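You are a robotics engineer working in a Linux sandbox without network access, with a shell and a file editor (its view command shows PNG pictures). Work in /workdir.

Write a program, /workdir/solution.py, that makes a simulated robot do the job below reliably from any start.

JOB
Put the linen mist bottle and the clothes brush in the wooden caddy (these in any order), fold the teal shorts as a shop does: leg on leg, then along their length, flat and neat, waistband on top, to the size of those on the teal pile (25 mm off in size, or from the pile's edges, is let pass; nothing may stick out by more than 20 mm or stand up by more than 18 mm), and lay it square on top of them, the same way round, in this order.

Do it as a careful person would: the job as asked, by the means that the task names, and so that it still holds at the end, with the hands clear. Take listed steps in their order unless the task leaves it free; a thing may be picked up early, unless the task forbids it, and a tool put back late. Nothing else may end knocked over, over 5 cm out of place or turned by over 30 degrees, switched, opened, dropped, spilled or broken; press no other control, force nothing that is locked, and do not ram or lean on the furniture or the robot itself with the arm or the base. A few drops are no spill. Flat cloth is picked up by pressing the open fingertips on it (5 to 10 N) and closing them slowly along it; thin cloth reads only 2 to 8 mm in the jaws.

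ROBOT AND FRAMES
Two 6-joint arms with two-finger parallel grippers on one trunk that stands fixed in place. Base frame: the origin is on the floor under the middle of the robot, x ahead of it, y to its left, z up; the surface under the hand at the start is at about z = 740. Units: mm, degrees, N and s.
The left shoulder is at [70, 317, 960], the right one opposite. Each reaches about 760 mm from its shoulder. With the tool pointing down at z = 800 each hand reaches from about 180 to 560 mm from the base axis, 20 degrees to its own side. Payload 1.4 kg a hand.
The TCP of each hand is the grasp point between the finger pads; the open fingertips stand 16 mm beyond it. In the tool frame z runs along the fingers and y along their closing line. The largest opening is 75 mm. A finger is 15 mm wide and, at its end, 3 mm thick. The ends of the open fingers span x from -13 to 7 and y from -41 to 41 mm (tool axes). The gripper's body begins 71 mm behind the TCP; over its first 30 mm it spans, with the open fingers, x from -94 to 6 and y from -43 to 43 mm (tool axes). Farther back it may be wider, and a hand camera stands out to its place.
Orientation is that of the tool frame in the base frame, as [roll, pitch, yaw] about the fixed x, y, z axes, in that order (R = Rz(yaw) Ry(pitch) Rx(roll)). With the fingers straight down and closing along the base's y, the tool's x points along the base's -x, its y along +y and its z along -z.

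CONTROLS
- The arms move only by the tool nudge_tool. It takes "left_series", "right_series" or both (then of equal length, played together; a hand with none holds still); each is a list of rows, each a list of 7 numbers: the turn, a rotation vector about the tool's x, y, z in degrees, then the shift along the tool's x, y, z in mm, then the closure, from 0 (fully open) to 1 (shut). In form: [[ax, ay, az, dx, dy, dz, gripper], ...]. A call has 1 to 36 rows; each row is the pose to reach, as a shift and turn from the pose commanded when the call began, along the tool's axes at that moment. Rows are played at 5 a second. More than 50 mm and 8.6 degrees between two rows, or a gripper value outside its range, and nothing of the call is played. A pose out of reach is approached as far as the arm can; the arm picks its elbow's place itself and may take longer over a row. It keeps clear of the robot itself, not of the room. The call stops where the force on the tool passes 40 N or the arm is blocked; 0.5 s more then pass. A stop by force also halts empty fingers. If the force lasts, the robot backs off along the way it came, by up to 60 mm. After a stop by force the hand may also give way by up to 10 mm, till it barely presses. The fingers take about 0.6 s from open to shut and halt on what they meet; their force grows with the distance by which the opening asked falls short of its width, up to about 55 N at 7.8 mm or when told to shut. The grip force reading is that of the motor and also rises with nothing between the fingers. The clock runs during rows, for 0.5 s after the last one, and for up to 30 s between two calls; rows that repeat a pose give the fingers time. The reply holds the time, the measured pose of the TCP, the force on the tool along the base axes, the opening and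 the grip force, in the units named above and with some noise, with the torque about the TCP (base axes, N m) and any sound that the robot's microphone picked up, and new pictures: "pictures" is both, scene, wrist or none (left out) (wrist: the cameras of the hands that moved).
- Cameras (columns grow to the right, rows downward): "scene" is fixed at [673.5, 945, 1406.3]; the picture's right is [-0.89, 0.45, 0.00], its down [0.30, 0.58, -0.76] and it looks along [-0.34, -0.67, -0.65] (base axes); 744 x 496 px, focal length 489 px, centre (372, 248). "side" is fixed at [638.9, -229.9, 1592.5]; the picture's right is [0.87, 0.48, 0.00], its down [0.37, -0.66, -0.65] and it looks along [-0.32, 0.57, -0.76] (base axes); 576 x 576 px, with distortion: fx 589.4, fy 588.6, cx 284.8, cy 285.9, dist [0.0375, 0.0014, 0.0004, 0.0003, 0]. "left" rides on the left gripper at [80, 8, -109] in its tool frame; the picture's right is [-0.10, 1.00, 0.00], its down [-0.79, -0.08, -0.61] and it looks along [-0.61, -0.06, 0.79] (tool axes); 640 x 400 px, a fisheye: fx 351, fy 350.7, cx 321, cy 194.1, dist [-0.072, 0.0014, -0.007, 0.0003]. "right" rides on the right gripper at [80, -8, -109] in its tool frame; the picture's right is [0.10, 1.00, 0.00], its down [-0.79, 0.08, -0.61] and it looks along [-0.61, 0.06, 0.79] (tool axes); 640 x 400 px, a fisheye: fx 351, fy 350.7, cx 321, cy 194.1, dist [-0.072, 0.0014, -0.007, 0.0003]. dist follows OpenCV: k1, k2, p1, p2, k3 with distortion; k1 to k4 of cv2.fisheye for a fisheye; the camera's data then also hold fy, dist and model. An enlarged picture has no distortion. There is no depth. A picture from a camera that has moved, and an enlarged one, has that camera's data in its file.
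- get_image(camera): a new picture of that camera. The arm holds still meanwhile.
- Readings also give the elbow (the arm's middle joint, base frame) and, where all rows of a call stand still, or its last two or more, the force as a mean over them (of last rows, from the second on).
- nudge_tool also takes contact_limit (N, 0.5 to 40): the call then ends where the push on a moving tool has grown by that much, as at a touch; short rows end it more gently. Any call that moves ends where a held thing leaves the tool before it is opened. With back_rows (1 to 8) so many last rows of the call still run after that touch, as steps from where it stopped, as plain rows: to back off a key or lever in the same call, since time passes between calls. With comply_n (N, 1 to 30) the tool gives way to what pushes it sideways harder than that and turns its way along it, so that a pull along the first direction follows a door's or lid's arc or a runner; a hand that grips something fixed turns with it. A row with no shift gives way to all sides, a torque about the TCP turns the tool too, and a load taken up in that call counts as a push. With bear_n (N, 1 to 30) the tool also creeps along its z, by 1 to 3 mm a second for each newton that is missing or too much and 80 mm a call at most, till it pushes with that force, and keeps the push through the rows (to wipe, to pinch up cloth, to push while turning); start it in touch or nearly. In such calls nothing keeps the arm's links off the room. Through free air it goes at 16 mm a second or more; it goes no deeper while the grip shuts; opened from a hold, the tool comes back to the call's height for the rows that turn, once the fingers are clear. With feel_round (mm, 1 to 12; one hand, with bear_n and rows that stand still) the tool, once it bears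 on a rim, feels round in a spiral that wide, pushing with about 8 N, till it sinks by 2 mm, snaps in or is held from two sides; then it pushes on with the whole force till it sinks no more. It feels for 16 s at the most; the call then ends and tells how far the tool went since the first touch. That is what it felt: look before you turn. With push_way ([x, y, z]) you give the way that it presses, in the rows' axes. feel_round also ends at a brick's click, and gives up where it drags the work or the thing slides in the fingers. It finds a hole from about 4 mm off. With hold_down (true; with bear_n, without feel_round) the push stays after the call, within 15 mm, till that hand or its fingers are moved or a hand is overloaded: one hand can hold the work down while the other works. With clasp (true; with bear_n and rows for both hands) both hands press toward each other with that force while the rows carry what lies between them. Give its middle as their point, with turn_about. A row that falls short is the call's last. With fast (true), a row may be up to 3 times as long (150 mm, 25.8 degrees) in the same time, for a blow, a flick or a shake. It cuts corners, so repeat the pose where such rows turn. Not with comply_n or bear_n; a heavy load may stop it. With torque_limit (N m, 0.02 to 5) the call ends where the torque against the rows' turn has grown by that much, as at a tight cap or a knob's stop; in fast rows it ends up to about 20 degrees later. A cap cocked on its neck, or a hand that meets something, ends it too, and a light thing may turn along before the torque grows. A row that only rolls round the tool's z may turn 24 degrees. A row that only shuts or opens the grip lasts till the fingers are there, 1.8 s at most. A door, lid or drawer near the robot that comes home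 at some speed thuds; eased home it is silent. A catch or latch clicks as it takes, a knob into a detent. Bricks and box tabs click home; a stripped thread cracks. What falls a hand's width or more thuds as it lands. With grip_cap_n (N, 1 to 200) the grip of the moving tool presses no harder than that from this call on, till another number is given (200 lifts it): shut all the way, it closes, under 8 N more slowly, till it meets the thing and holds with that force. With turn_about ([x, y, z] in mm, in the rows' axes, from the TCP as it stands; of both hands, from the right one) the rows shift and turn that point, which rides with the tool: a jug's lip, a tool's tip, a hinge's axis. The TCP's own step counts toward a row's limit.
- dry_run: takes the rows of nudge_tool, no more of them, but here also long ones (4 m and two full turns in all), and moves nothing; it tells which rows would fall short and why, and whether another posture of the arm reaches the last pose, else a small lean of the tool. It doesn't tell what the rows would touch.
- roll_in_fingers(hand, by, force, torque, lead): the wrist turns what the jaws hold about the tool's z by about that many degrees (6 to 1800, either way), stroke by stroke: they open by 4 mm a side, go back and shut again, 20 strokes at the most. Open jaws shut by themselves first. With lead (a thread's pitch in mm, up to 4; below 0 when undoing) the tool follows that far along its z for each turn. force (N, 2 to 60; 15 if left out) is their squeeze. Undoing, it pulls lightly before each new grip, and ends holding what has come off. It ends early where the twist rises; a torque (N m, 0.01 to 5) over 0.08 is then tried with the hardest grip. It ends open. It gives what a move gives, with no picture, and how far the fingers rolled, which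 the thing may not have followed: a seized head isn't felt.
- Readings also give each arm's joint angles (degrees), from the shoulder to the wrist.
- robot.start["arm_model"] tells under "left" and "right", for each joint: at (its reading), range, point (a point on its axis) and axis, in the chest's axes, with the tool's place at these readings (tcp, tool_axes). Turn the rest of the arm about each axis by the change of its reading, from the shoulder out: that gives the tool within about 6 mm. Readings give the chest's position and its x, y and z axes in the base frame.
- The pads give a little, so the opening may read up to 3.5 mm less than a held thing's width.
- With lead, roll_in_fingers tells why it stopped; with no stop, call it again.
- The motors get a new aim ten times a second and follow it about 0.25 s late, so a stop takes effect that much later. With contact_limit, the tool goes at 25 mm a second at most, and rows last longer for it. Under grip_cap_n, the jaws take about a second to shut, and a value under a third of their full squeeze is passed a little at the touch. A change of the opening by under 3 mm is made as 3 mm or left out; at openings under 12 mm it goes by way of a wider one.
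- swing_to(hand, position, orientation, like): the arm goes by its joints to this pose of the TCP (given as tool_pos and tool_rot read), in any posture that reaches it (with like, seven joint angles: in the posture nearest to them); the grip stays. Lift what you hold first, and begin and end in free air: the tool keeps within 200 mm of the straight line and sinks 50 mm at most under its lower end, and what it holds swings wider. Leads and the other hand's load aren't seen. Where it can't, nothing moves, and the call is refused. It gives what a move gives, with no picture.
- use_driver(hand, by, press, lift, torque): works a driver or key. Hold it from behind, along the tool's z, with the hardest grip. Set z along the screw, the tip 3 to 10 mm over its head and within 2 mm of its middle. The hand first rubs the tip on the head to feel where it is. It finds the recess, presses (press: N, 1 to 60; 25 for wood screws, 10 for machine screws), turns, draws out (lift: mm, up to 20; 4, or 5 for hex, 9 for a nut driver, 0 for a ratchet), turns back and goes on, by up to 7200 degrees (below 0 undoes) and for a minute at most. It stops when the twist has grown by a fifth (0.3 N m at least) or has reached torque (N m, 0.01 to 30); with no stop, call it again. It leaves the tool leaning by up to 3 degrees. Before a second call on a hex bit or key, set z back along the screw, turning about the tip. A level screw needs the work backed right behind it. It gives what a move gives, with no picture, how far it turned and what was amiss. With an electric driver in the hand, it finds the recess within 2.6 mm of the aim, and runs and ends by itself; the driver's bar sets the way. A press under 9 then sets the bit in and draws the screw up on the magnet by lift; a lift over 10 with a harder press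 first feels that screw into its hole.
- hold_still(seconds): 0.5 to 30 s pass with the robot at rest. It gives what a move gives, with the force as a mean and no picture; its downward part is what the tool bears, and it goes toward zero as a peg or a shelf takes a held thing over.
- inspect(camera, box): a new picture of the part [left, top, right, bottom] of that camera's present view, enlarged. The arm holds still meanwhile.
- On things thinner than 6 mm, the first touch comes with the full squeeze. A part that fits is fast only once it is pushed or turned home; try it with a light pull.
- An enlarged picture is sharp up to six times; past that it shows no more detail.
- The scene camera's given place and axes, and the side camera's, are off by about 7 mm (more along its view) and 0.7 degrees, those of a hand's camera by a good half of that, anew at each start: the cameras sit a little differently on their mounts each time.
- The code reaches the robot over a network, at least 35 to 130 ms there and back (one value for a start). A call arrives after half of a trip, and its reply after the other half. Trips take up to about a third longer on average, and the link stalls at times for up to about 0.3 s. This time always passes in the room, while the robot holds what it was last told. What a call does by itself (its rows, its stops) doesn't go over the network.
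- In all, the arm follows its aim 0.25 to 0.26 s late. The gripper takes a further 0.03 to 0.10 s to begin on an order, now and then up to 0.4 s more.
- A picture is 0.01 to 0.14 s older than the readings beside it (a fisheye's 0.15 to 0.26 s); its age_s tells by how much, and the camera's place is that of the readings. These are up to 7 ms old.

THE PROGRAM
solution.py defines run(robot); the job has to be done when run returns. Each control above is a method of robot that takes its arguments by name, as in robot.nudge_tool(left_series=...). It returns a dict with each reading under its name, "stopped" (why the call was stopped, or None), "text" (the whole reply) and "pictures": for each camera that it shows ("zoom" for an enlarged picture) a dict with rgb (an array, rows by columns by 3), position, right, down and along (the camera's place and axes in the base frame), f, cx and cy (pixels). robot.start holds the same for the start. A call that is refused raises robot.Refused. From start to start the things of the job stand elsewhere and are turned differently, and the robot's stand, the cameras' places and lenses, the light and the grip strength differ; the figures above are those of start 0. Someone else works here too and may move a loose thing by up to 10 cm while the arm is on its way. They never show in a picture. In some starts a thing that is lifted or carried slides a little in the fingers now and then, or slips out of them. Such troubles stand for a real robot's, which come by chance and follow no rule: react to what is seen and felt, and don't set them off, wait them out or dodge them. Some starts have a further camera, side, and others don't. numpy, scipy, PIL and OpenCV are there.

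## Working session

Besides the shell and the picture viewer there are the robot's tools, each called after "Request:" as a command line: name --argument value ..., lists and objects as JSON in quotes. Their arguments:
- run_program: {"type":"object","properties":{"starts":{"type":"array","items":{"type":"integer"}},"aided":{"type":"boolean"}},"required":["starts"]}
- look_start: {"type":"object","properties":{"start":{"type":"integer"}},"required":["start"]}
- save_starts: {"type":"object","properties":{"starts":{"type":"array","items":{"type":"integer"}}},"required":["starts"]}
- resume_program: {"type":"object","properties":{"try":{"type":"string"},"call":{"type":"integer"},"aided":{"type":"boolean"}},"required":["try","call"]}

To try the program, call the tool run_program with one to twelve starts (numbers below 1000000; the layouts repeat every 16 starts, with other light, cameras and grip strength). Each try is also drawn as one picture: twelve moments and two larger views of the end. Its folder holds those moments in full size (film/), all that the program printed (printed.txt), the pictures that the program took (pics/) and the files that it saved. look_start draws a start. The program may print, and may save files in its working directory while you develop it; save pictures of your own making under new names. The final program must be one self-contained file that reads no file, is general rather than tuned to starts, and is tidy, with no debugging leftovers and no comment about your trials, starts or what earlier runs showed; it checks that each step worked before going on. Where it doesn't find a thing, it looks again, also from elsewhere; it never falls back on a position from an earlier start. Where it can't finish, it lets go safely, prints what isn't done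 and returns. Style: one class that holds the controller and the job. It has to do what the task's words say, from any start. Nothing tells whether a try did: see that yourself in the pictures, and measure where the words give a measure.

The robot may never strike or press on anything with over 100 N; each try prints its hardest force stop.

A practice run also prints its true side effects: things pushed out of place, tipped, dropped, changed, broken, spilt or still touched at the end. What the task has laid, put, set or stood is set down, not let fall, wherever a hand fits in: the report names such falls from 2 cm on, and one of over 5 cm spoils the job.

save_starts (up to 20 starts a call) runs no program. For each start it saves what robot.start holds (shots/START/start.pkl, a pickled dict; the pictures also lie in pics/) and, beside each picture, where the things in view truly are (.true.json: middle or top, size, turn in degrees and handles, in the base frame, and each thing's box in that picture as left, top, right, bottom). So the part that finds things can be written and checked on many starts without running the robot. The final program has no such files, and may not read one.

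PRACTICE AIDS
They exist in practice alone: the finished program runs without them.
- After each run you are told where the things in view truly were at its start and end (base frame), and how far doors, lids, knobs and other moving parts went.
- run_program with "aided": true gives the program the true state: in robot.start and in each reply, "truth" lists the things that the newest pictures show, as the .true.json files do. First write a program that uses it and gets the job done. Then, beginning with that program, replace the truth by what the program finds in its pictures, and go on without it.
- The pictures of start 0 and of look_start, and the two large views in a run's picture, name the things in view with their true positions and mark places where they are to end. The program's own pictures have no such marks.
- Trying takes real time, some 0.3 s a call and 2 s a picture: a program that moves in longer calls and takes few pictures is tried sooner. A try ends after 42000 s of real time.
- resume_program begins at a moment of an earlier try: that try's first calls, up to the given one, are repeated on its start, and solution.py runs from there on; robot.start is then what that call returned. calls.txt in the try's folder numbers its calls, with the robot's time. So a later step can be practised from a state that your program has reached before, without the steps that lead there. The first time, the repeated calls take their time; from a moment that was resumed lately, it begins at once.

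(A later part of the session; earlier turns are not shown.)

View /workdir/dev/m2.png

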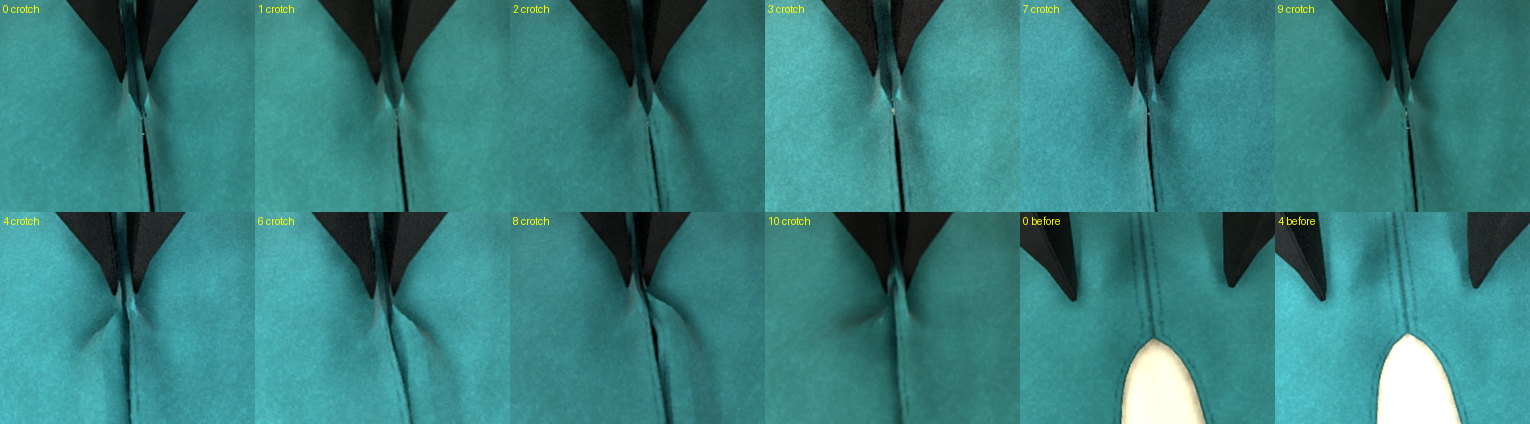

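```bash
cd /workdir && wc -l src/*.py dev/*.py && cat src/a_head.py src/b_arm.py
```

```text
   111 src/a_head.py
    91 src/b_arm.py
    98 src/c_move.py
   175 src/d_see.py
   108 src/e_find.py
    98 src/f_things.py
   128 src/g_fold.py
    25 src/h_run.py
   200 dev/base.py
    12 dev/c1.py
     9 dev/calan.py
    43 dev/calfit.py
    14 dev/e1.py
     9 dev/e10.py
    52 dev/e2.py
    12 dev/e3.py
    27 dev/e4.py
    24 dev/e5.py
    19 dev/e6.py
    14 dev/e7.py
    18 dev/e8.py
    24 dev/e9.py
    22 dev/f1.py
     8 dev/f2.py
    10 dev/f3.py
     9 dev/f4.py
    13 dev/f5.py
     9 dev/f6.py
    17 dev/f7.py
    33 dev/fake.py
    68 dev/fitcam.py
    30 dev/fitcol.py
    27 dev/g1.py
    17 dev/g2.py
     7 dev/g3.py
    33 dev/geo.py
    18 dev/h1.py
    21 dev/h2.py
    15 dev/h3.py
    22 dev/h4.py
    15 dev/lg.py
    15 dev/montage.py
    13 dev/off.py
    10 dev/piles.py
    20 dev/pv.py
     7 dev/t1.py
    15 dev/t2.py
    27 dev/t3.py
    18 dev/t4.py
    20 dev/t5.py
    26 dev/t6.py
    19 dev/t7.py
    11 dev/t8.py
    57 dev/tail.py
     7 dev/tr.py
    17 dev/view.py
    21 dev/x1.py
    25 dev/x2.py
  2033 total
"""Put the bottle and the brush in the caddy, fold the teal shorts and lay them on the teal pile.

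Units are mm, degrees and N, in the base frame. A hand's pose is the place of its fingertips
and its tool axes, corrected by a calibration that the program makes from its own pictures.
"""
import cv2
import numpy as np
from scipy import ndimage
from scipy.spatial import cKDTree
from scipy.spatial.transform import Rotation

LEFT, RIGHT = HANDS = ("left", "right")
UP = np.array([0.0, 0.0, 1.0])
TABLE = 740.0
CLOTH = TABLE + 4       # height of the edge of cloth that lies flat
TIP = 16.0              # from the grasp point to the fingertips
OPENING = 75.0
JOINTS = [0, 1, 3, 4, 5, 6]
CELL = 2.0              # the table top is mapped in cells of this size
GRID = np.moveaxis(np.mgrid[180:840:CELL, -700:700:CELL], 0, -1)

BOTTLE, SHOULDER = 40.0, 78.0       # the bottle's diameter and the height of its shoulder
BRUSH = (90.0, 36.0, 28.0)
CADDY = (150.0, 130.0, 35.0)
CADDY_FLOOR, CADDY_WALL = TABLE + 6, 8.0
CARRY_LEAN = 30.0       # the hand that carries these things leans forward by this much

# An arm's calibration: six joint offsets, the sag of shoulder, elbow and wrist per N m of
# weight, the turn and shift of the hand camera on its mount, and a shift of the whole arm.
USUAL = np.r_[np.zeros(6), 0.07, 0.0, 1.0, np.zeros(9)]
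SPREAD = np.r_[0.7, 0.8, 1.4, 2.5, 1.8, 3.0, 0.05, 0.1, 0.3, [0.3] * 3, [4.0] * 3, [20.0] * 3]

# Where the hands look from: fingertips, yaw and forward swing.
REST = {LEFT: ((260, 470, 1000), 10, 0), RIGHT: ((290, -380, 1000), 0, 0)}
SURVEY = {LEFT: [REST[LEFT], ((270, 230, 980), 0, 0), ((400, 230, 1000), 0, 15), ((420, 290, 960), -90, 0),
                 ((360, 20, 930), 60, 0), ((470, 120, 860), -60, 0)],
          RIGHT: [((420, -170, 960), 90, 0), ((370, -80, 1000), 10, 15), ((270, -30, 980), 0, 0),
                  ((330, 80, 900), 70, 0), ((450, 0, 860), -30, 0)]}
OVER_SHORTS = {LEFT: SURVEY[LEFT][1:3], RIGHT: SURVEY[RIGHT][:3]}
OVER_PILE = [REST[RIGHT], ((450, -280, 960), -80, 0), ((400, -450, 960), 70, 0)]
OVER_THINGS = [REST[LEFT], ((400, 480, 960), 100, 0), ((380, 400, 980), 30, 0), ((270, 330, 1000), 30, 0),
               ((330, 600, 980), -40, 0)]


def way(azimuth):
    """The level unit vector at an azimuth."""
    return np.array([np.cos(np.radians(azimuth)), np.sin(np.radians(azimuth)), 0.0])


def azimuth(vector):
    return np.degrees(np.arctan2(vector[1], vector[0]))


def turn(vector):
    """The rotation matrix of a rotation vector."""
    return cv2.Rodrigues(np.radians(np.asarray(vector, float)))[0]


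def turn_vector(matrix):
    return Rotation.from_matrix(matrix).as_rotvec(degrees=True)


def pointing(yaw=0.0, ahead=0.0, aside=0.0):
    """Tool axes with the fingers down and the camera looking along yaw; the fingers then lean
    to their left by aside and are swung forward by ahead."""
    return turn(yaw * UP) @ turn([0, -ahead, 0]) @ turn([aside, 0, 0]) @ np.diag([-1.0, 1.0, -1.0])


def at_level(points, z):
    """The points, or the point, at the height z."""
    flat = np.asarray(points, float)[..., :2]
    return np.concatenate([flat, np.full_like(flat[..., :1], z)], -1)


def between(stations, step):
    """The stations after the first, each {hand: (tip, tool, grip)}, with as many more on the
    straight lines between them as keep every move within step and the turn that a row allows."""
    rows = []
    for last, new in zip(stations, stations[1:]):
        moves = {hand: (tip - last[hand][0], turn_vector(last[hand][1].T @ tool), grip - last[hand][2])
                 for hand, (tip, tool, grip) in new.items()}
        count = max(int(max(np.linalg.norm(shift) / step, np.linalg.norm(spin) / 8)) + 1
                    for shift, spin, _ in moves.values())
        rows += [{hand: (last[hand][0] + share * shift, last[hand][1] @ turn(share * spin),
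                         last[hand][2] + share * closing) for hand, (shift, spin, closing) in moves.items()}
                 for share in np.arange(1, count + 1) / count]
    return rows


def nearest_heading(heading, to, period):
    """Of the headings that differ from one by whole periods, the one nearest to another."""
    return to + (heading - to + period / 2) % period - period / 2


def largest(mask):
    """The largest connected part of a mask; all of it, if there is none."""
    labels = ndimage.label(mask)[0]
    return labels == np.bincount(labels.ravel(), labels.ravel() > 0).argmax()


def slopes_of(function, values):
    """A function's result and its slopes by each of the values."""
    result = function(values)
    return result, np.stack([(function(values + step) - result) / 0.05
                             for step in 0.05 * np.eye(len(values))], -1)


class Unfinished(Exception):
    """A step of the job could not be done."""


class Job:
    def __init__(self, robot):
        self.robot = robot
        self.reading = robot.start
        self.arms = {hand: self.read_model(robot.start, hand) for hand in HANDS}
        self.calibration = {hand: USUAL.copy() for hand in HANDS}
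        self.goal = {hand: (*self.pose(hand), 0.0) for hand in HANDS}           # the true pose that is wanted
        self.ordered = {hand: (*self.read_pose(hand), 0.0) for hand in HANDS}   # the pose asked of the robot
        self.caddy = None                                                       # middle and heading, as last seen

    # ---- the arms' geometry ----

    @staticmethod
    def read_model(start, hand):
        model = start["arm_model"][hand]
        chest, axes = np.array(start["chest position"]), np.array(start["chest axes"])
        spin = np.array(model["axis"])[JOINTS] @ axes
        return {"at": np.array(model["at"])[JOINTS], "range": np.array(model["range"])[JOINTS],
                "points": np.array(model["point"])[JOINTS] @ axes + chest,
                "axes": spin / np.linalg.norm(spin, axis=1, keepdims=True),
                "tcp": np.array(model["tcp"]) @ axes + chest,
                "tool": Rotation.from_matrix((np.array(model["tool_axes"]) @ axes).T).as_matrix()}

    def forward(self, hand, joints):
        """Fingertips, tool axes, joint axes and joint points for these joint angles."""
        arm = self.arms[hand]
        frame, shift, axes, points = np.eye(3), np.zeros(3), [], []
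        for axis, point, angle in zip(arm["axes"], arm["points"], joints - arm["at"]):
            axes.append(frame @ axis)
            points.append(frame @ point + shift)
            step = turn(axis * angle)
            shift = frame @ (point - step @ point) + shift
            frame = frame @ step
        tool = frame @ arm["tool"]
        return frame @ arm["tcp"] + shift + TIP * tool[:, 2], tool, np.array(axes), np.array(points)

    def solve(self, hand, tip, tool, elbow):
        """Joint angles that put the fingertips at tip, with the axes as near to tool as the
        joints allow and the elbow bent by at least that much; and by how far they miss."""
        arm = self.arms[hand]
        low, high = arm["range"][:, 0] + 7, arm["range"][:, 1] - 7
        low[2] = elbow
        joints = np.array([azimuth(tip - arm["points"][0]) * arm["axes"][0, 2], 50, 70, 50, 90, 0])
        lever, aim = 120.0, np.array(tip, float)
        for count in range(60):
            now, axes, spins, points = self.forward(hand, joints)
            settled = count >= 12
            aim += 0.7 * settled * (tip - now)
            error = np.r_[aim - now, lever * cv2.Rodrigues(tool @ axes.T)[0].ravel()]
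            slope = np.vstack([np.cross(spins, now - points).T, lever * spins.T])
            damping = (0.3 if settled else 0.05) * lever ** 2 * np.eye(6)
            free = np.ones(6, bool)
            for _ in range(3):
                part = slope * free
                step = np.degrees(np.linalg.solve(part.T @ part + damping, part.T @ error))
                free &= ~((joints <= low) & (step < 0) | (joints >= high) & (step > 0))
            if np.abs(step).max() < 0.02 and np.linalg.norm(tip - now) < 0.2:
                break
            joints = np.clip(joints + step * min(1, 25 / (np.abs(step).max() + 1e-9)), low, high)
        return joints, np.linalg.norm(tip - self.forward(hand, joints)[0])

    def posture(self, hand, tip, tool):
        """As solve; the arm is stretched out only where it has to be."""
        joints, miss = self.solve(hand, tip, tool, 36)
        if miss > 1 or self.forward(hand, joints)[1][2, 2] > -0.45:
            joints, miss = self.solve(hand, tip, tool, 22)
        return joints, miss

    def corrected(self, hand, joints, tip, tool, calibration, sense=1):
        """The true pose for a pose as read; with sense -1 the other way round."""
        tip0, tool0, axes, points = self.forward(hand, joints)
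        torque = np.zeros(6)
        for middle, mass, borne in (((points[1] + points[2]) / 2, 1.5, 2),
                                    ((points[2] + points[3]) / 2, 1.2, 3),
                                    ((points[4] + tip0) / 2, 1.3, 6)):
            torque[:borne] += (axes * np.cross(middle - points, -9.81e-3 * mass * UP)).sum(1)[:borne]
        slack = calibration[:6] + np.r_[0, calibration[6:9], calibration[8], 0] * torque
        tip1, tool1 = self.forward(hand, joints + sense * slack)[:2]
        return tip + tip1 - tip0 + sense * calibration[15:], tool1 @ tool0.T @ tool

    def read_joints(self, hand):
        return np.array(self.reading[hand + "_joint angles"])[JOINTS]

    def read_pose(self, hand):
        tool = Rotation.from_euler("xyz", self.reading[hand + "_tool_rot"], degrees=True).as_matrix()
        return np.array(self.reading[hand + "_tool_pos"]) + TIP * tool[:, 2], tool

    def pose(self, hand):
        return self.corrected(hand, self.read_joints(hand), *self.read_pose(hand),
                              self.calibration[hand])
```

```bash
cd /workdir && cat src/c_move.py src/d_see.py
```

```text
    # ---- moving ----

    def gap(self, hand):
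        return self.reading[hand + "_finger_gap"]

    def joints_for(self, hand, tip, tool):
        """The joint readings at which the fingertips truly are at tip, with axes near to tool."""
        joints = self.posture(hand, tip, tool)[0]
        return self.posture(hand, *self.corrected(hand, joints, tip, tool, self.calibration[hand], -1))[0]

    def follow(self, stations, speed=200, **options):
        """Move on straight lines through stations, each {hand: (tip, tool, grip)}.
        Tells whether the hands got to the last one."""
        rows = [{hand: (*self.forward(hand, self.joints_for(hand, tip, tool))[:2], grip)
                 for hand, (tip, tool, grip) in station.items()}
                for station in between([self.goal, *stations], speed / 5)]
        rows = between([self.ordered, *rows], 47)
        for chunk in (rows[first:first + 36] for first in range(0, len(rows), 36)):
            series = {hand + "_series": [self.row(hand, *row[hand]) for row in chunk] for hand in chunk[0]}
            self.reading = self.robot.nudge_tool(**series, **options)
            self.ordered.update(chunk[-1])
            if self.reading["stopped"] or any("out of reach" in key for key in self.reading):
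                for hand, (_, _, grip) in chunk[-1].items():
                    self.ordered[hand] = (*self.read_pose(hand), grip)
                    self.goal[hand] = (*self.pose(hand), grip)
                return False
        self.goal.update(stations[-1])
        return True

    def row(self, hand, tip, tool, grip):
        """A pose as a row of nudge_tool."""
        last_tip, last_tool, _ = self.ordered[hand]
        shift = tip - last_tip - TIP * (tool - last_tool)[:, 2]
        return np.r_[turn_vector(last_tool.T @ tool), last_tool.T @ shift, np.clip(grip, 0, 1)].tolist()

    def move(self, hand, tip=None, tool=None, grip=None, **options):
        """Move one hand; what is left out stays as it is."""
        station = (old if new is None else new for old, new in zip(self.goal[hand], (tip, tool, grip)))
        return self.follow([{hand: tuple(station)}], **options)

    def swing(self, hand, tip, tool):
        """Take a hand through free air by its joints, or else on a straight line."""
        tip, grip = np.array(tip, float), self.goal[hand][2]
        joints = self.joints_for(hand, tip, tool)
        read_tip, read_tool = self.forward(hand, joints)[:2]
        try:
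            self.reading = self.robot.swing_to(
                hand=hand, position=(read_tip - TIP * read_tool[:, 2]).tolist(), like=np.insert(joints, 2, 0).tolist(),
                orientation=Rotation.from_matrix(read_tool).as_euler("xyz", degrees=True).tolist())
        except self.robot.Refused:
            return self.move(hand, tip, tool)
        if self.reading["stopped"]:
            self.goal[hand], self.ordered[hand] = (*self.pose(hand), grip), (*self.read_pose(hand), grip)
            return False
        self.goal[hand], self.ordered[hand] = (tip, tool, grip), (read_tip, read_tool, grip)
        return True

    def rest(self, hand):
        tip, yaw, ahead = REST[hand]
        if np.linalg.norm(self.goal[hand][0] - tip) > 1:
            self.swing(hand, tip, pointing(yaw, ahead))

    def reckon(self, hand, shift):
        """Take note that the robot has shifted a hand's aim by itself."""
        for poses in (self.goal, self.ordered):
            poses[hand] = (poses[hand][0] + shift, *poses[hand][1:])

    def catch_up(self):
        """In free air the hands come to rest near their aims; this tells where those really are."""
        for hand in HANDS:
            off = self.read_pose(hand)[0] - self.ordered[hand][0]
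            if np.linalg.norm(off) > 3.5:
                self.reckon(hand, off)

    def press(self, hand, force):
        """Bear straight down with the fingertips."""
        down = -self.ordered[hand][1].T @ UP
        done = self.follow([{hand: self.goal[hand]}] * 9, bear_n=force, push_way=down.tolist())
        if done:
            self.reckon(hand, UP * (self.read_pose(hand)[0][2] - self.ordered[hand][0][2] - 3))

    def pinch(self, hand, sweep=0):
        """Press the open fingertips on cloth and close them slowly along it. With sweep 1 the
        finger on the left stays where it is, with -1 that on the right."""
        self.press(hand, 8)
        tip, tool, first = self.goal[hand]
        across = at_level(tool[:, 1], 0)
        for _ in range(3):
            now = 1 - self.gap(hand) / OPENING
            grips = np.linspace(now, 0.84, int(max(0.84 - now, 0) * OPENING / 6) + 2)[1:]
            # Rows that only close wait for the fingers, so each of them also moves the hand a little.
            stations = [{hand: (tip + (sweep * across * OPENING / 2 * (grip - first) if sweep
                                       else np.cross(across, UP) * (count % 2)), tool, grip)}
                        for count, grip in enumerate(grips)]
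            if now > 0.79 or self.follow(stations):
                break
        self.move(hand, grip=1)

    # ---- the hand cameras ----

    def view(self, hand):
        """A new picture of a hand's camera, with the readings that place it."""
        view = dict(self.robot.get_image(camera=hand)["pictures"][hand])
        view.update(hand=hand, joints=self.read_joints(hand), read=self.read_pose(hand))
        return view

    def look(self, hand, tip, yaw, ahead):
        """A view from a lookout."""
        if np.linalg.norm(self.goal[hand][0] - tip) > 1:
            self.swing(hand, tip, pointing(yaw, ahead))
        return self.view(hand)

    def look_round(self, lookouts):
        """Views from the lookouts of one hand after the other, while the other hand rests."""
        views = []
        for hand, places in lookouts.items():
            self.rest(RIGHT if hand == LEFT else LEFT)
            views += [self.look(hand, *place) for place in places]
        return views

    def camera(self, view, calibration=None):
        """The true place of a view's camera and its axes (right, down, along) as columns."""
        if calibration is None:
            calibration = self.calibration[view["hand"]]
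        tip0, tool0 = view["read"]
        tip, tool = self.corrected(view["hand"], view["joints"], tip0, tool0, calibration)
        place = tip + tool @ (tool0.T @ (view["position"] - tip0) + calibration[12:15])
        axes = np.column_stack([view["right"], view["down"], view["along"]])
        return place, tool @ turn(calibration[9:12]) @ tool0.T @ axes

    @staticmethod
    def stretch(view, angle):
        """The fisheye's radius in the picture over the angle from its axis."""
        return np.polyval([*view["dist"][::-1], 1], angle ** 2)

    def rays(self, view, pixels):
        """Directions of pixels (column, row) in the camera's axes."""
        flat = (pixels + 0.5 - [view["cx"], view["cy"]]) / [view["f"], view["fy"]]
        angle = radius = np.maximum(np.linalg.norm(flat, axis=1), 1e-9)
        for _ in range(8):
            angle = radius / self.stretch(view, angle)
        return np.column_stack([flat * (np.sin(angle) / radius)[:, None], np.cos(angle)])

    def project(self, view, points, calibration=None):
        """Pixels of points; those far outside the picture are put at (-1000, -1000)."""
        place, axes = self.camera(view, calibration)
        local = (points - place) @ axes
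        radius = np.maximum(np.hypot(local[..., 0], local[..., 1]), 1e-9)
        angle = np.arctan2(radius, local[..., 2])
        flat = local[..., :2] * (angle * self.stretch(view, angle) / radius)[..., None]
        pixels = flat * [view["f"], view["fy"]] + [view["cx"] - 0.5, view["cy"] - 0.5]
        return np.where(angle[..., None] < 1.0, pixels, -1000).astype(np.float32)

    @staticmethod
    def onto(place, rays, z):
        """Where rays from a place meet the level z."""
        return place + rays * ((z - place[2]) / np.minimum(rays[:, 2], -1e-3))[:, None]

    def colours(self, view):
        """The smoothed picture, and masks of teal cloth, wood, the bottle's shoulder and what may hide them."""
        if "colours" not in view:
            rgb = cv2.GaussianBlur(view["rgb"].astype(np.float32), (0, 0), 0.8)
            red, green, blue = np.moveaxis(rgb, -1, 0)
            teal = ndimage.binary_opening((np.minimum(green, 1.2 * blue) - red) / (green + red + 20) > 0.15)
            dark = ~teal & (rgb.max(-1) < 85)
            pixels = self.project(view, at_level(GRID[20:-20:8, 20:-20:8], TABLE))
            bare = cv2.remap((~teal & ~dark).astype(np.uint8), pixels, None, cv2.INTER_NEAREST) > 0
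            table = np.median(cv2.remap(rgb, pixels, None, cv2.INTER_NEAREST)[bare], 0) if bare.any() else 200
            red, green, blue = np.moveaxis(np.log((rgb + 5) / (table + 5)), -1, 0)
            wood = ndimage.binary_opening((red - blue > 0.3) & (rgb[..., 0] > 50))
            purple = ndimage.binary_opening((blue - green > 0.3) & (red - green > 0.03) & (rgb[..., 2] > 60))
            bottle = np.zeros(purple.shape, np.uint8)
            if purple.any():
                cv2.fillConvexPoly(bottle, cv2.convexHull(cv2.findNonZero(largest(purple).astype(np.uint8))), 1)
            white = ~teal & (blue - red > 0.1)
            hidden = ndimage.binary_dilation(ndimage.binary_opening(dark & ~wood & (bottle == 0), iterations=3),
                                             iterations=3)
            view["colours"] = {"rgb": rgb, "teal": (teal, hidden | white | (bottle > 0)),
                               "wood": (wood, hidden | white | (bottle > 0)), "bottle": (bottle > 0, hidden)}
        return view["colours"]

    def outline(self, view):
        """Rays to points where teal cloth meets the bright table, and to points just beside
        them along that edge."""
        rgb, teal = self.colours(view)["rgb"], self.colours(view)["teal"][0]
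        contours = cv2.findContours(teal.astype(np.uint8), cv2.RETR_LIST, cv2.CHAIN_APPROX_NONE)[0]
        pixels, tangents = [np.empty((0, 2))], [np.empty((0, 2))]
        for contour in (c[:, 0].astype(float) for c in contours if len(c) > 60):
            smooth = ndimage.gaussian_filter1d(contour, 3, axis=0, mode="wrap")
            along = np.roll(smooth, -1, 0) - np.roll(smooth, 1, 0)
            pixels.append(contour[::3])
            tangents.append((along / (np.linalg.norm(along, axis=1, keepdims=True) + 1e-9))[::3])
        pixels, tangents = np.vstack(pixels), np.vstack(tangents)
        normals = tangents[:, ::-1] * [-1, 1]
        steps = np.arange(-3, 4.1, 0.5)
        across = pixels[:, None] + steps[:, None] * normals[:, None]
        red = ndimage.map_coordinates(rgb[..., 0], [across[..., 1], across[..., 0]], order=1, cval=np.nan)
        rise = red[:, -1] - red[:, 0]
        good = rise > 50
        share = np.clip((red[good] - red[good, :1]) / rise[good, None], 0, 1)
        pixels = pixels[good] + normals[good] * (steps[-1] + 0.25 - 0.5 * share.sum(1))[:, None]
        return self.rays(view, pixels), self.rays(view, pixels + tangents[good])

    def calibrate(self, views):
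        """Correct both arms so that all their views show the flat cloth's edges in one place.
        Returns by how much the views still disagree."""
        edges = [self.outline(view) for view in views]
        checks = [self.hand_check([view for view in views if view["hand"] == hand]) for hand in HANDS]
        for reach in (90, 60, 45, 30, 20, 14, 10, 7, 5, 5, 5):
            traces = [self.trace(view, *edge) for view, edge in zip(views, edges)]
            owner = np.concatenate([np.full(len(t[0]), k) for k, t in enumerate(traces)])
            points, normals, slopes, noise = (np.concatenate(part) for part in zip(*traces))
            keys = np.column_stack([points, 1.5 * reach * normals])
            rows, misses, weights = [], [], []
            for k in np.unique(owner):
                own = np.flatnonzero(owner == k)
                distance, nearest = cKDTree(keys[own]).query(keys, distance_upper_bound=reach + 2)
                a = np.flatnonzero(np.isfinite(distance) & (owner != k))
                b = own[nearest[a]]
                normal = (normals[a] + normals[b]) / 2
                miss = ((points[a] - points[b]) * normal).sum(1)
                rows.append(np.einsum("ni,nij->nj", normal, slopes[a] - slopes[b]))
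                misses.append(miss)
                weights.append(1 / (noise[a] ** 2 + noise[b] ** 2) / (1 + (3 * miss / reach) ** 2))
            rows, misses = np.vstack(rows), np.concatenate(misses)
            weights = np.concatenate(weights) * 0.1 / reach
            normal, pull = rows.T @ (rows * weights[:, None]), rows.T @ (weights * misses)
            for k, (hand, check) in enumerate(zip(HANDS, checks)):
                own = slice(k * len(USUAL), (k + 1) * len(USUAL))
                miss, slope = slopes_of(check, self.calibration[hand])
                normal[own, own] += slope.T @ slope
                pull[own] += slope.T @ miss
            for hand, step in zip(HANDS, np.split(np.linalg.solve(normal, pull), 2)):
                self.calibration[hand] = self.calibration[hand] - step
        return np.median(np.abs(misses))

    def hand_check(self, views):
        """A function that tells how far a calibration strays from what else is known: the usual
        values, small errors in the middle of the arm's reach, and the fingertips as seen."""
        view, hand = views[0], views[0]["hand"]
        middle = at_level(self.arms[hand]["points"][0] + [340, 0, 0], TABLE + 210)
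        joints = self.posture(hand, middle, pointing())[0]

        def fingertips(calibration):
            tip, tool = self.corrected(hand, view["joints"], *view["read"], calibration)
            return self.project(view, tip + np.array([[7, -39.2, 0], [7, 39.2, 0]]) @ tool.T, calibration)

        brightest, seen = np.max([v["rgb"][..., 1] for v in views], 0), []
        for left, top in fingertips(USUAL).astype(int) - 35:
            window = brightest[top:top + 70, left:left + 70]
            rows, columns = np.nonzero(largest(window < 0.4 * np.percentile(window, 90)))
            seen.append([left + columns[rows < rows.min() + 3].mean(), top + rows.min() - 0.5])
        trust = 0.5 * (np.abs(fingertips(USUAL) - seen).max() < 33)
        return lambda calibration: np.r_[
            (calibration - USUAL) / SPREAD, trust * (fingertips(calibration) - seen).ravel(),
            (self.corrected(hand, joints, middle, pointing(), calibration)[0] - middle) / 3]

    def trace(self, view, rays, beside):
        """An outline on the table: its points, their normals, how the points move with the
        calibration of both arms, and how unsure they are."""
        def cast(directions, calibration):
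            place, axes = self.camera(view, calibration)
            return self.onto(place, directions @ axes.T, CLOTH)[:, :2]

        calibration = self.calibration[view["hand"]]
        down = -(rays @ self.camera(view)[1].T)[:, 2]
        rays, beside, down = rays[down > 0.5], beside[down > 0.5], down[down > 0.5]
        points, slope = slopes_of(lambda changed: cast(rays, changed), calibration)
        normals = (cast(beside, calibration) - points)[:, ::-1] * [-1, 1]
        slopes = np.concatenate([slope * (hand == view["hand"]) for hand in HANDS], -1)
        return points, normals / np.linalg.norm(normals, axis=1, keepdims=True), slopes, 0.7 / down ** 2
```

```bash
cd /workdir && cat src/e_find.py src/f_things.py
```

```text
    # ---- finding things ----

    def evidence(self, views, kind, heights):
        """For each cell of the table: 1 where the views show this kind of thing at all these
        heights, -1 where they show something else, 0 where it is hidden."""
        balance, seen = np.zeros((2, *GRID.shape[:2]))
        for view in views:
            mask, hidden = self.colours(view)[kind]
            place = self.camera(view)[0]
            layers = np.dstack([mask, ~mask & ~hidden]).astype(np.float32)
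            levels = np.array([cv2.remap(layers, self.project(view, at_level(GRID, z)), None, cv2.INTER_LINEAR)
                               for z in heights])
            hit, miss = levels[..., 0].min(0), levels[..., 1].max(0)
            weight = (1 + ((GRID - place[:2]) ** 2).sum(-1) / (place[2] - TABLE) ** 2) ** -3.0
            balance += weight * (hit - miss)
            seen += weight * (hit + miss)
        return (balance / np.maximum(seen, 0.002)).astype(np.float32)

    def teal_patches(self, views, heights):
        """The points of each connected patch of teal, the largest first."""
        labels, count = ndimage.label(ndimage.binary_opening(self.evidence(views, "teal", heights) > 0.1))
        return sorted((at_level(GRID[labels == k + 1], 0) for k in range(count)), key=len, reverse=True)

    @staticmethod
    def find_shape(evidence, length, width=None, least=0.9):
        """Middle and heading of the block, or without a width of the disc, that fits the evidence
        best. A perfect fit scores 2; None if none reaches the least score."""
        half = int(0.4 * length) + 8
        cells = np.moveaxis(np.mgrid[-half:half + 1, -half:half + 1], 0, -1) * CELL
        found = None
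        for heading in range(-90, 90, 3 if width else 180):
            along, across = np.abs(cells @ way(heading)[:2]), np.abs(cells @ way(heading + 90)[:2])
            beyond = np.maximum(along - length / 2, across - width / 2) if width else np.hypot(along, across) - length / 2
            inside = np.clip(-beyond / 6, 0, 1)
            ring = np.clip(1 - np.abs(beyond - 6) / 6, 0, 1)
            scores = cv2.filter2D(evidence, -1, inside / inside.sum() - ring / ring.sum(), borderType=cv2.BORDER_CONSTANT)
            if scores.max() > least:
                least, found = scores.max(), (at_level(GRID[np.unravel_index(scores.argmax(), scores.shape)], 0), heading)
        return found

    def find_brush(self, views):
        """The brush where it lies outside the caddy; inside, its wood does not stand out."""
        evidence = self.evidence(views, "wood", (TABLE + BRUSH[2] - 10, TABLE + BRUSH[2] - 1))
        evidence[self.in_caddy(at_level(GRID, 0))] = -1
        return self.find_shape(evidence, *BRUSH[:2], least=1.2)

    def find_caddy(self, views):
        return self.find_shape(self.evidence(views, "wood", (TABLE + 2, TABLE + CADDY[2])), *CADDY[:2])

    def find_bottle(self, views):
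        return self.find_shape(self.evidence(views, "bottle", (TABLE + SHOULDER - 5, TABLE + SHOULDER + 9)), BOTTLE)

    def find_open_shorts(self, views):
        """The shorts as they lie open: heading from hem to waist, and on their centre line the
        places of the hem, the crotch and the waist's edge; also their area. Or None."""
        for points in self.teal_patches(views, (CLOTH,))[:1]:
            cells = np.round((points[:, :2] - GRID[0, 0]) / CELL).astype(np.int32)
            cloth, hull = np.zeros((2, *GRID.shape[:2]), np.uint8)
            cloth[tuple(cells.T)] = 1
            cv2.fillConvexPoly(hull, cv2.convexHull(cells[:, ::-1].copy()), 1)
            gaps = ndimage.binary_opening(hull > cloth, iterations=5)
            if not gaps.any():
                return None
            gap = at_level(GRID[largest(gaps)], 0)
            heading = azimuth(points.mean(0) - gap.mean(0))
            for _ in range(3):
                along, across = (points - gap.mean(0)) @ way(heading), (points - gap.mean(0)) @ way(heading + 90)
                hems = [np.percentile(along[np.abs(across - side * 160) < 90], 0.5) for side in (1, -1)]
                heading -= np.degrees((hems[0] - hems[1]) / 320)
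            line = along[np.abs(across) < 4]
            ends = np.mean(hems) - CELL, line.min(), line.max()
            if 80 < ends[1] - ends[0] < 0.7 * (ends[2] - ends[0]):
                return heading, *(gap.mean(0) + end * way(heading) for end in ends), len(points) * CELL ** 2
        return None

    def find_halved_shorts(self, views):
        """The shorts as they lie leg on leg: the corner where the fold meets the waist, the
        fold's heading towards it, and the cloth's points as (below the waist, right of the fold)."""
        for points in self.teal_patches(views, (CLOTH + 3,))[:1]:
            heading = 0
            for _ in range(4):
                along, across = points @ way(heading), points @ way(heading + 90)
                left = [np.percentile(across[np.abs(along.max() - along - below) < 30], 99.5) for below in (70, 240)]
                heading += np.degrees((left[0] - left[1]) / 170)
            waist = np.percentile(along[across > left[0] - 150], 99.5)
            corner = waist * way(heading) + np.mean(left) * way(heading + 90)
            return corner, heading, np.column_stack([waist - along, np.mean(left) - across])
        return None

    def find_pile(self, views, shorts):
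        """The pile beside the shorts: its corner where both folds meet, its heading from the fold
        to the waistband, its length and its width. Or None."""
        for points in self.teal_patches(views, (TABLE + 8, TABLE + 26))[:3]:
            middle, sides, heading = cv2.minAreaRect(points[:, :2].astype(np.float32))
            middle, (length, width), heading = at_level(middle, 0), sorted(sides), heading + 90 * (sides[0] < sides[1])
            if np.linalg.norm(middle - shorts) < 200 or not 200 < length < width < 400:
                continue
            heading += 90 * np.sign((middle - points.mean(0)) @ way(heading + 90))
            for _ in range(3):
                along, across = points @ way(heading), points @ way(heading + 90)
                left = [np.percentile(across[np.abs(along - along.min() - length * share) < 30], 99)
                        for share in (0.25, 0.75)]
                heading += np.degrees((left[1] - left[0]) / (length / 2))
            near = np.percentile(along, 1) - 0.01 * length
            corner = near * way(heading) + (np.mean(left) + 0.01 * width) * way(heading + 90)
            return corner, (heading + 180) % 360 - 180, along.max() - near, np.ptp(across)
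        return None


    # ---- the bottle and the brush ----

    def seek(self, find):
        """Look for a thing from one lookout after the other. Returns what find does."""
        views = []
        for lookout in OVER_THINGS:
            views.append(self.look(LEFT, *lookout))
            found = find(views[-1:]) or len(views) > 1 and find(views)
            if found:
                return found
        return None

    def seek_caddy(self):
        self.caddy = self.seek(self.find_caddy)
        if not self.caddy:
            raise Unfinished("the caddy was not found")

    def in_caddy(self, points):
        middle, heading = self.caddy
        return ((np.abs((points - middle) @ way(heading)) < CADDY[0] / 2)
                & (np.abs((points - middle) @ way(heading + 90)) < CADDY[1] / 2))

    def bearing(self, point):
        """The azimuth at which the left arm reaches for a point."""
        return azimuth(point - self.arms[LEFT]["points"][0])

    def room_for(self, thing):
        """Where in the caddy a thing goes, and the heading of the hand that puts it there: the
        bottle in a far corner, the brush along the other side."""
        middle, heading = self.caddy
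        yaw = nearest_heading(heading, self.bearing(middle), 90)
        along, across = np.array(CADDY[:2])[::1 if round((yaw - heading) / 90) % 2 == 0 else -1] / 2 - CADDY_WALL
        if thing == "bottle":
            place = middle + (along - BOTTLE / 2 - 10) * way(yaw) + (across - BOTTLE / 2 - 10) * way(yaw + 90)
            return place, self.bearing(place)
        return middle - (along - BRUSH[0] / 2 - 13) * way(yaw) - (across - BRUSH[1] / 2 - 16) * way(yaw + 90), yaw

    def pick_up(self, thing, found, find, height, width):
        """Take hold of a thing at this height if a last look from close by shows it still there.
        Tells whether it is held."""
        middle, heading = found
        yaw = self.bearing(middle) if thing == "bottle" else nearest_heading(heading, self.bearing(middle) - 20, 180)
        tool = pointing(yaw, CARRY_LEAN)
        tip = at_level(middle, height) + TIP * tool[:, 2]
        self.swing(LEFT, at_level(tip - 80 * tool[:, 2], TABLE + 190), tool)
        self.move(LEFT, tip - 80 * tool[:, 2], grip=0)
        again = find([self.view(LEFT)])
        if again and np.linalg.norm(again[0] - middle) < 20 and self.move(LEFT, tip, speed=100):
            self.move(LEFT, grip=1, grip_cap_n=30)
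            if abs(self.gap(LEFT) - width) < 7:
                return True
        self.let_go(0)
        return False

    def let_go(self, grip):
        """Open the left hand this far and draw it back and up."""
        self.move(LEFT, grip=grip, grip_cap_n=200)
        self.move(LEFT, self.goal[LEFT][0] - 90 * self.goal[LEFT][1][:, 2])
        self.move(LEFT, at_level(self.goal[LEFT][0], TABLE + 190), grip=0)

    def set_down(self, thing, height, width):
        """Carry the held thing to its room in the caddy and set it down. Tells whether it was
        held all the way."""
        def over(lift, back=0):
            place, yaw = self.room_for(thing)
            tool = pointing(yaw, CARRY_LEAN)
            return [{LEFT: (at_level(place - back * way(yaw), height + lift) + TIP * tool[:, 2], tool, 1)}]

        def held():
            return self.gap(LEFT) > width - 10

        clear, floor = CADDY[2] + 14, CADDY_FLOOR - TABLE
        self.move(LEFT, self.goal[LEFT][0] + clear * UP, speed=120)
        if held() and self.follow(over(clear, 140), speed=150):
            again = self.find_caddy([self.view(LEFT)])
            if not again or np.linalg.norm(again[0] - self.caddy[0]) > 22:
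                self.move(LEFT, at_level(self.goal[LEFT][0], TABLE + 220))
                self.seek_caddy()
                self.follow(over(180, 140) + over(clear, 140), speed=150)
        if held() and self.follow(over(clear), speed=120) and self.follow(over(floor + 10), speed=50):
            self.follow(over(floor - 5), speed=25, contact_limit=8)
        arrived = held()
        self.let_go(1 - (width + 12) / OPENING)
        return arrived

    def stow(self, thing, find, height, width):
        """Put a thing in the caddy; it is held at this height, where it has this width."""
        put = False
        for _ in range(6):
            self.seek_caddy()
            found = self.seek(find)
            if self.in_caddy(found[0]) if found else put:
                return
            if not found:
                break
            put = self.pick_up(thing, found, find, height, width) and self.set_down(thing, height, width)
        raise Unfinished(f"the {thing} is not in the caddy")
```

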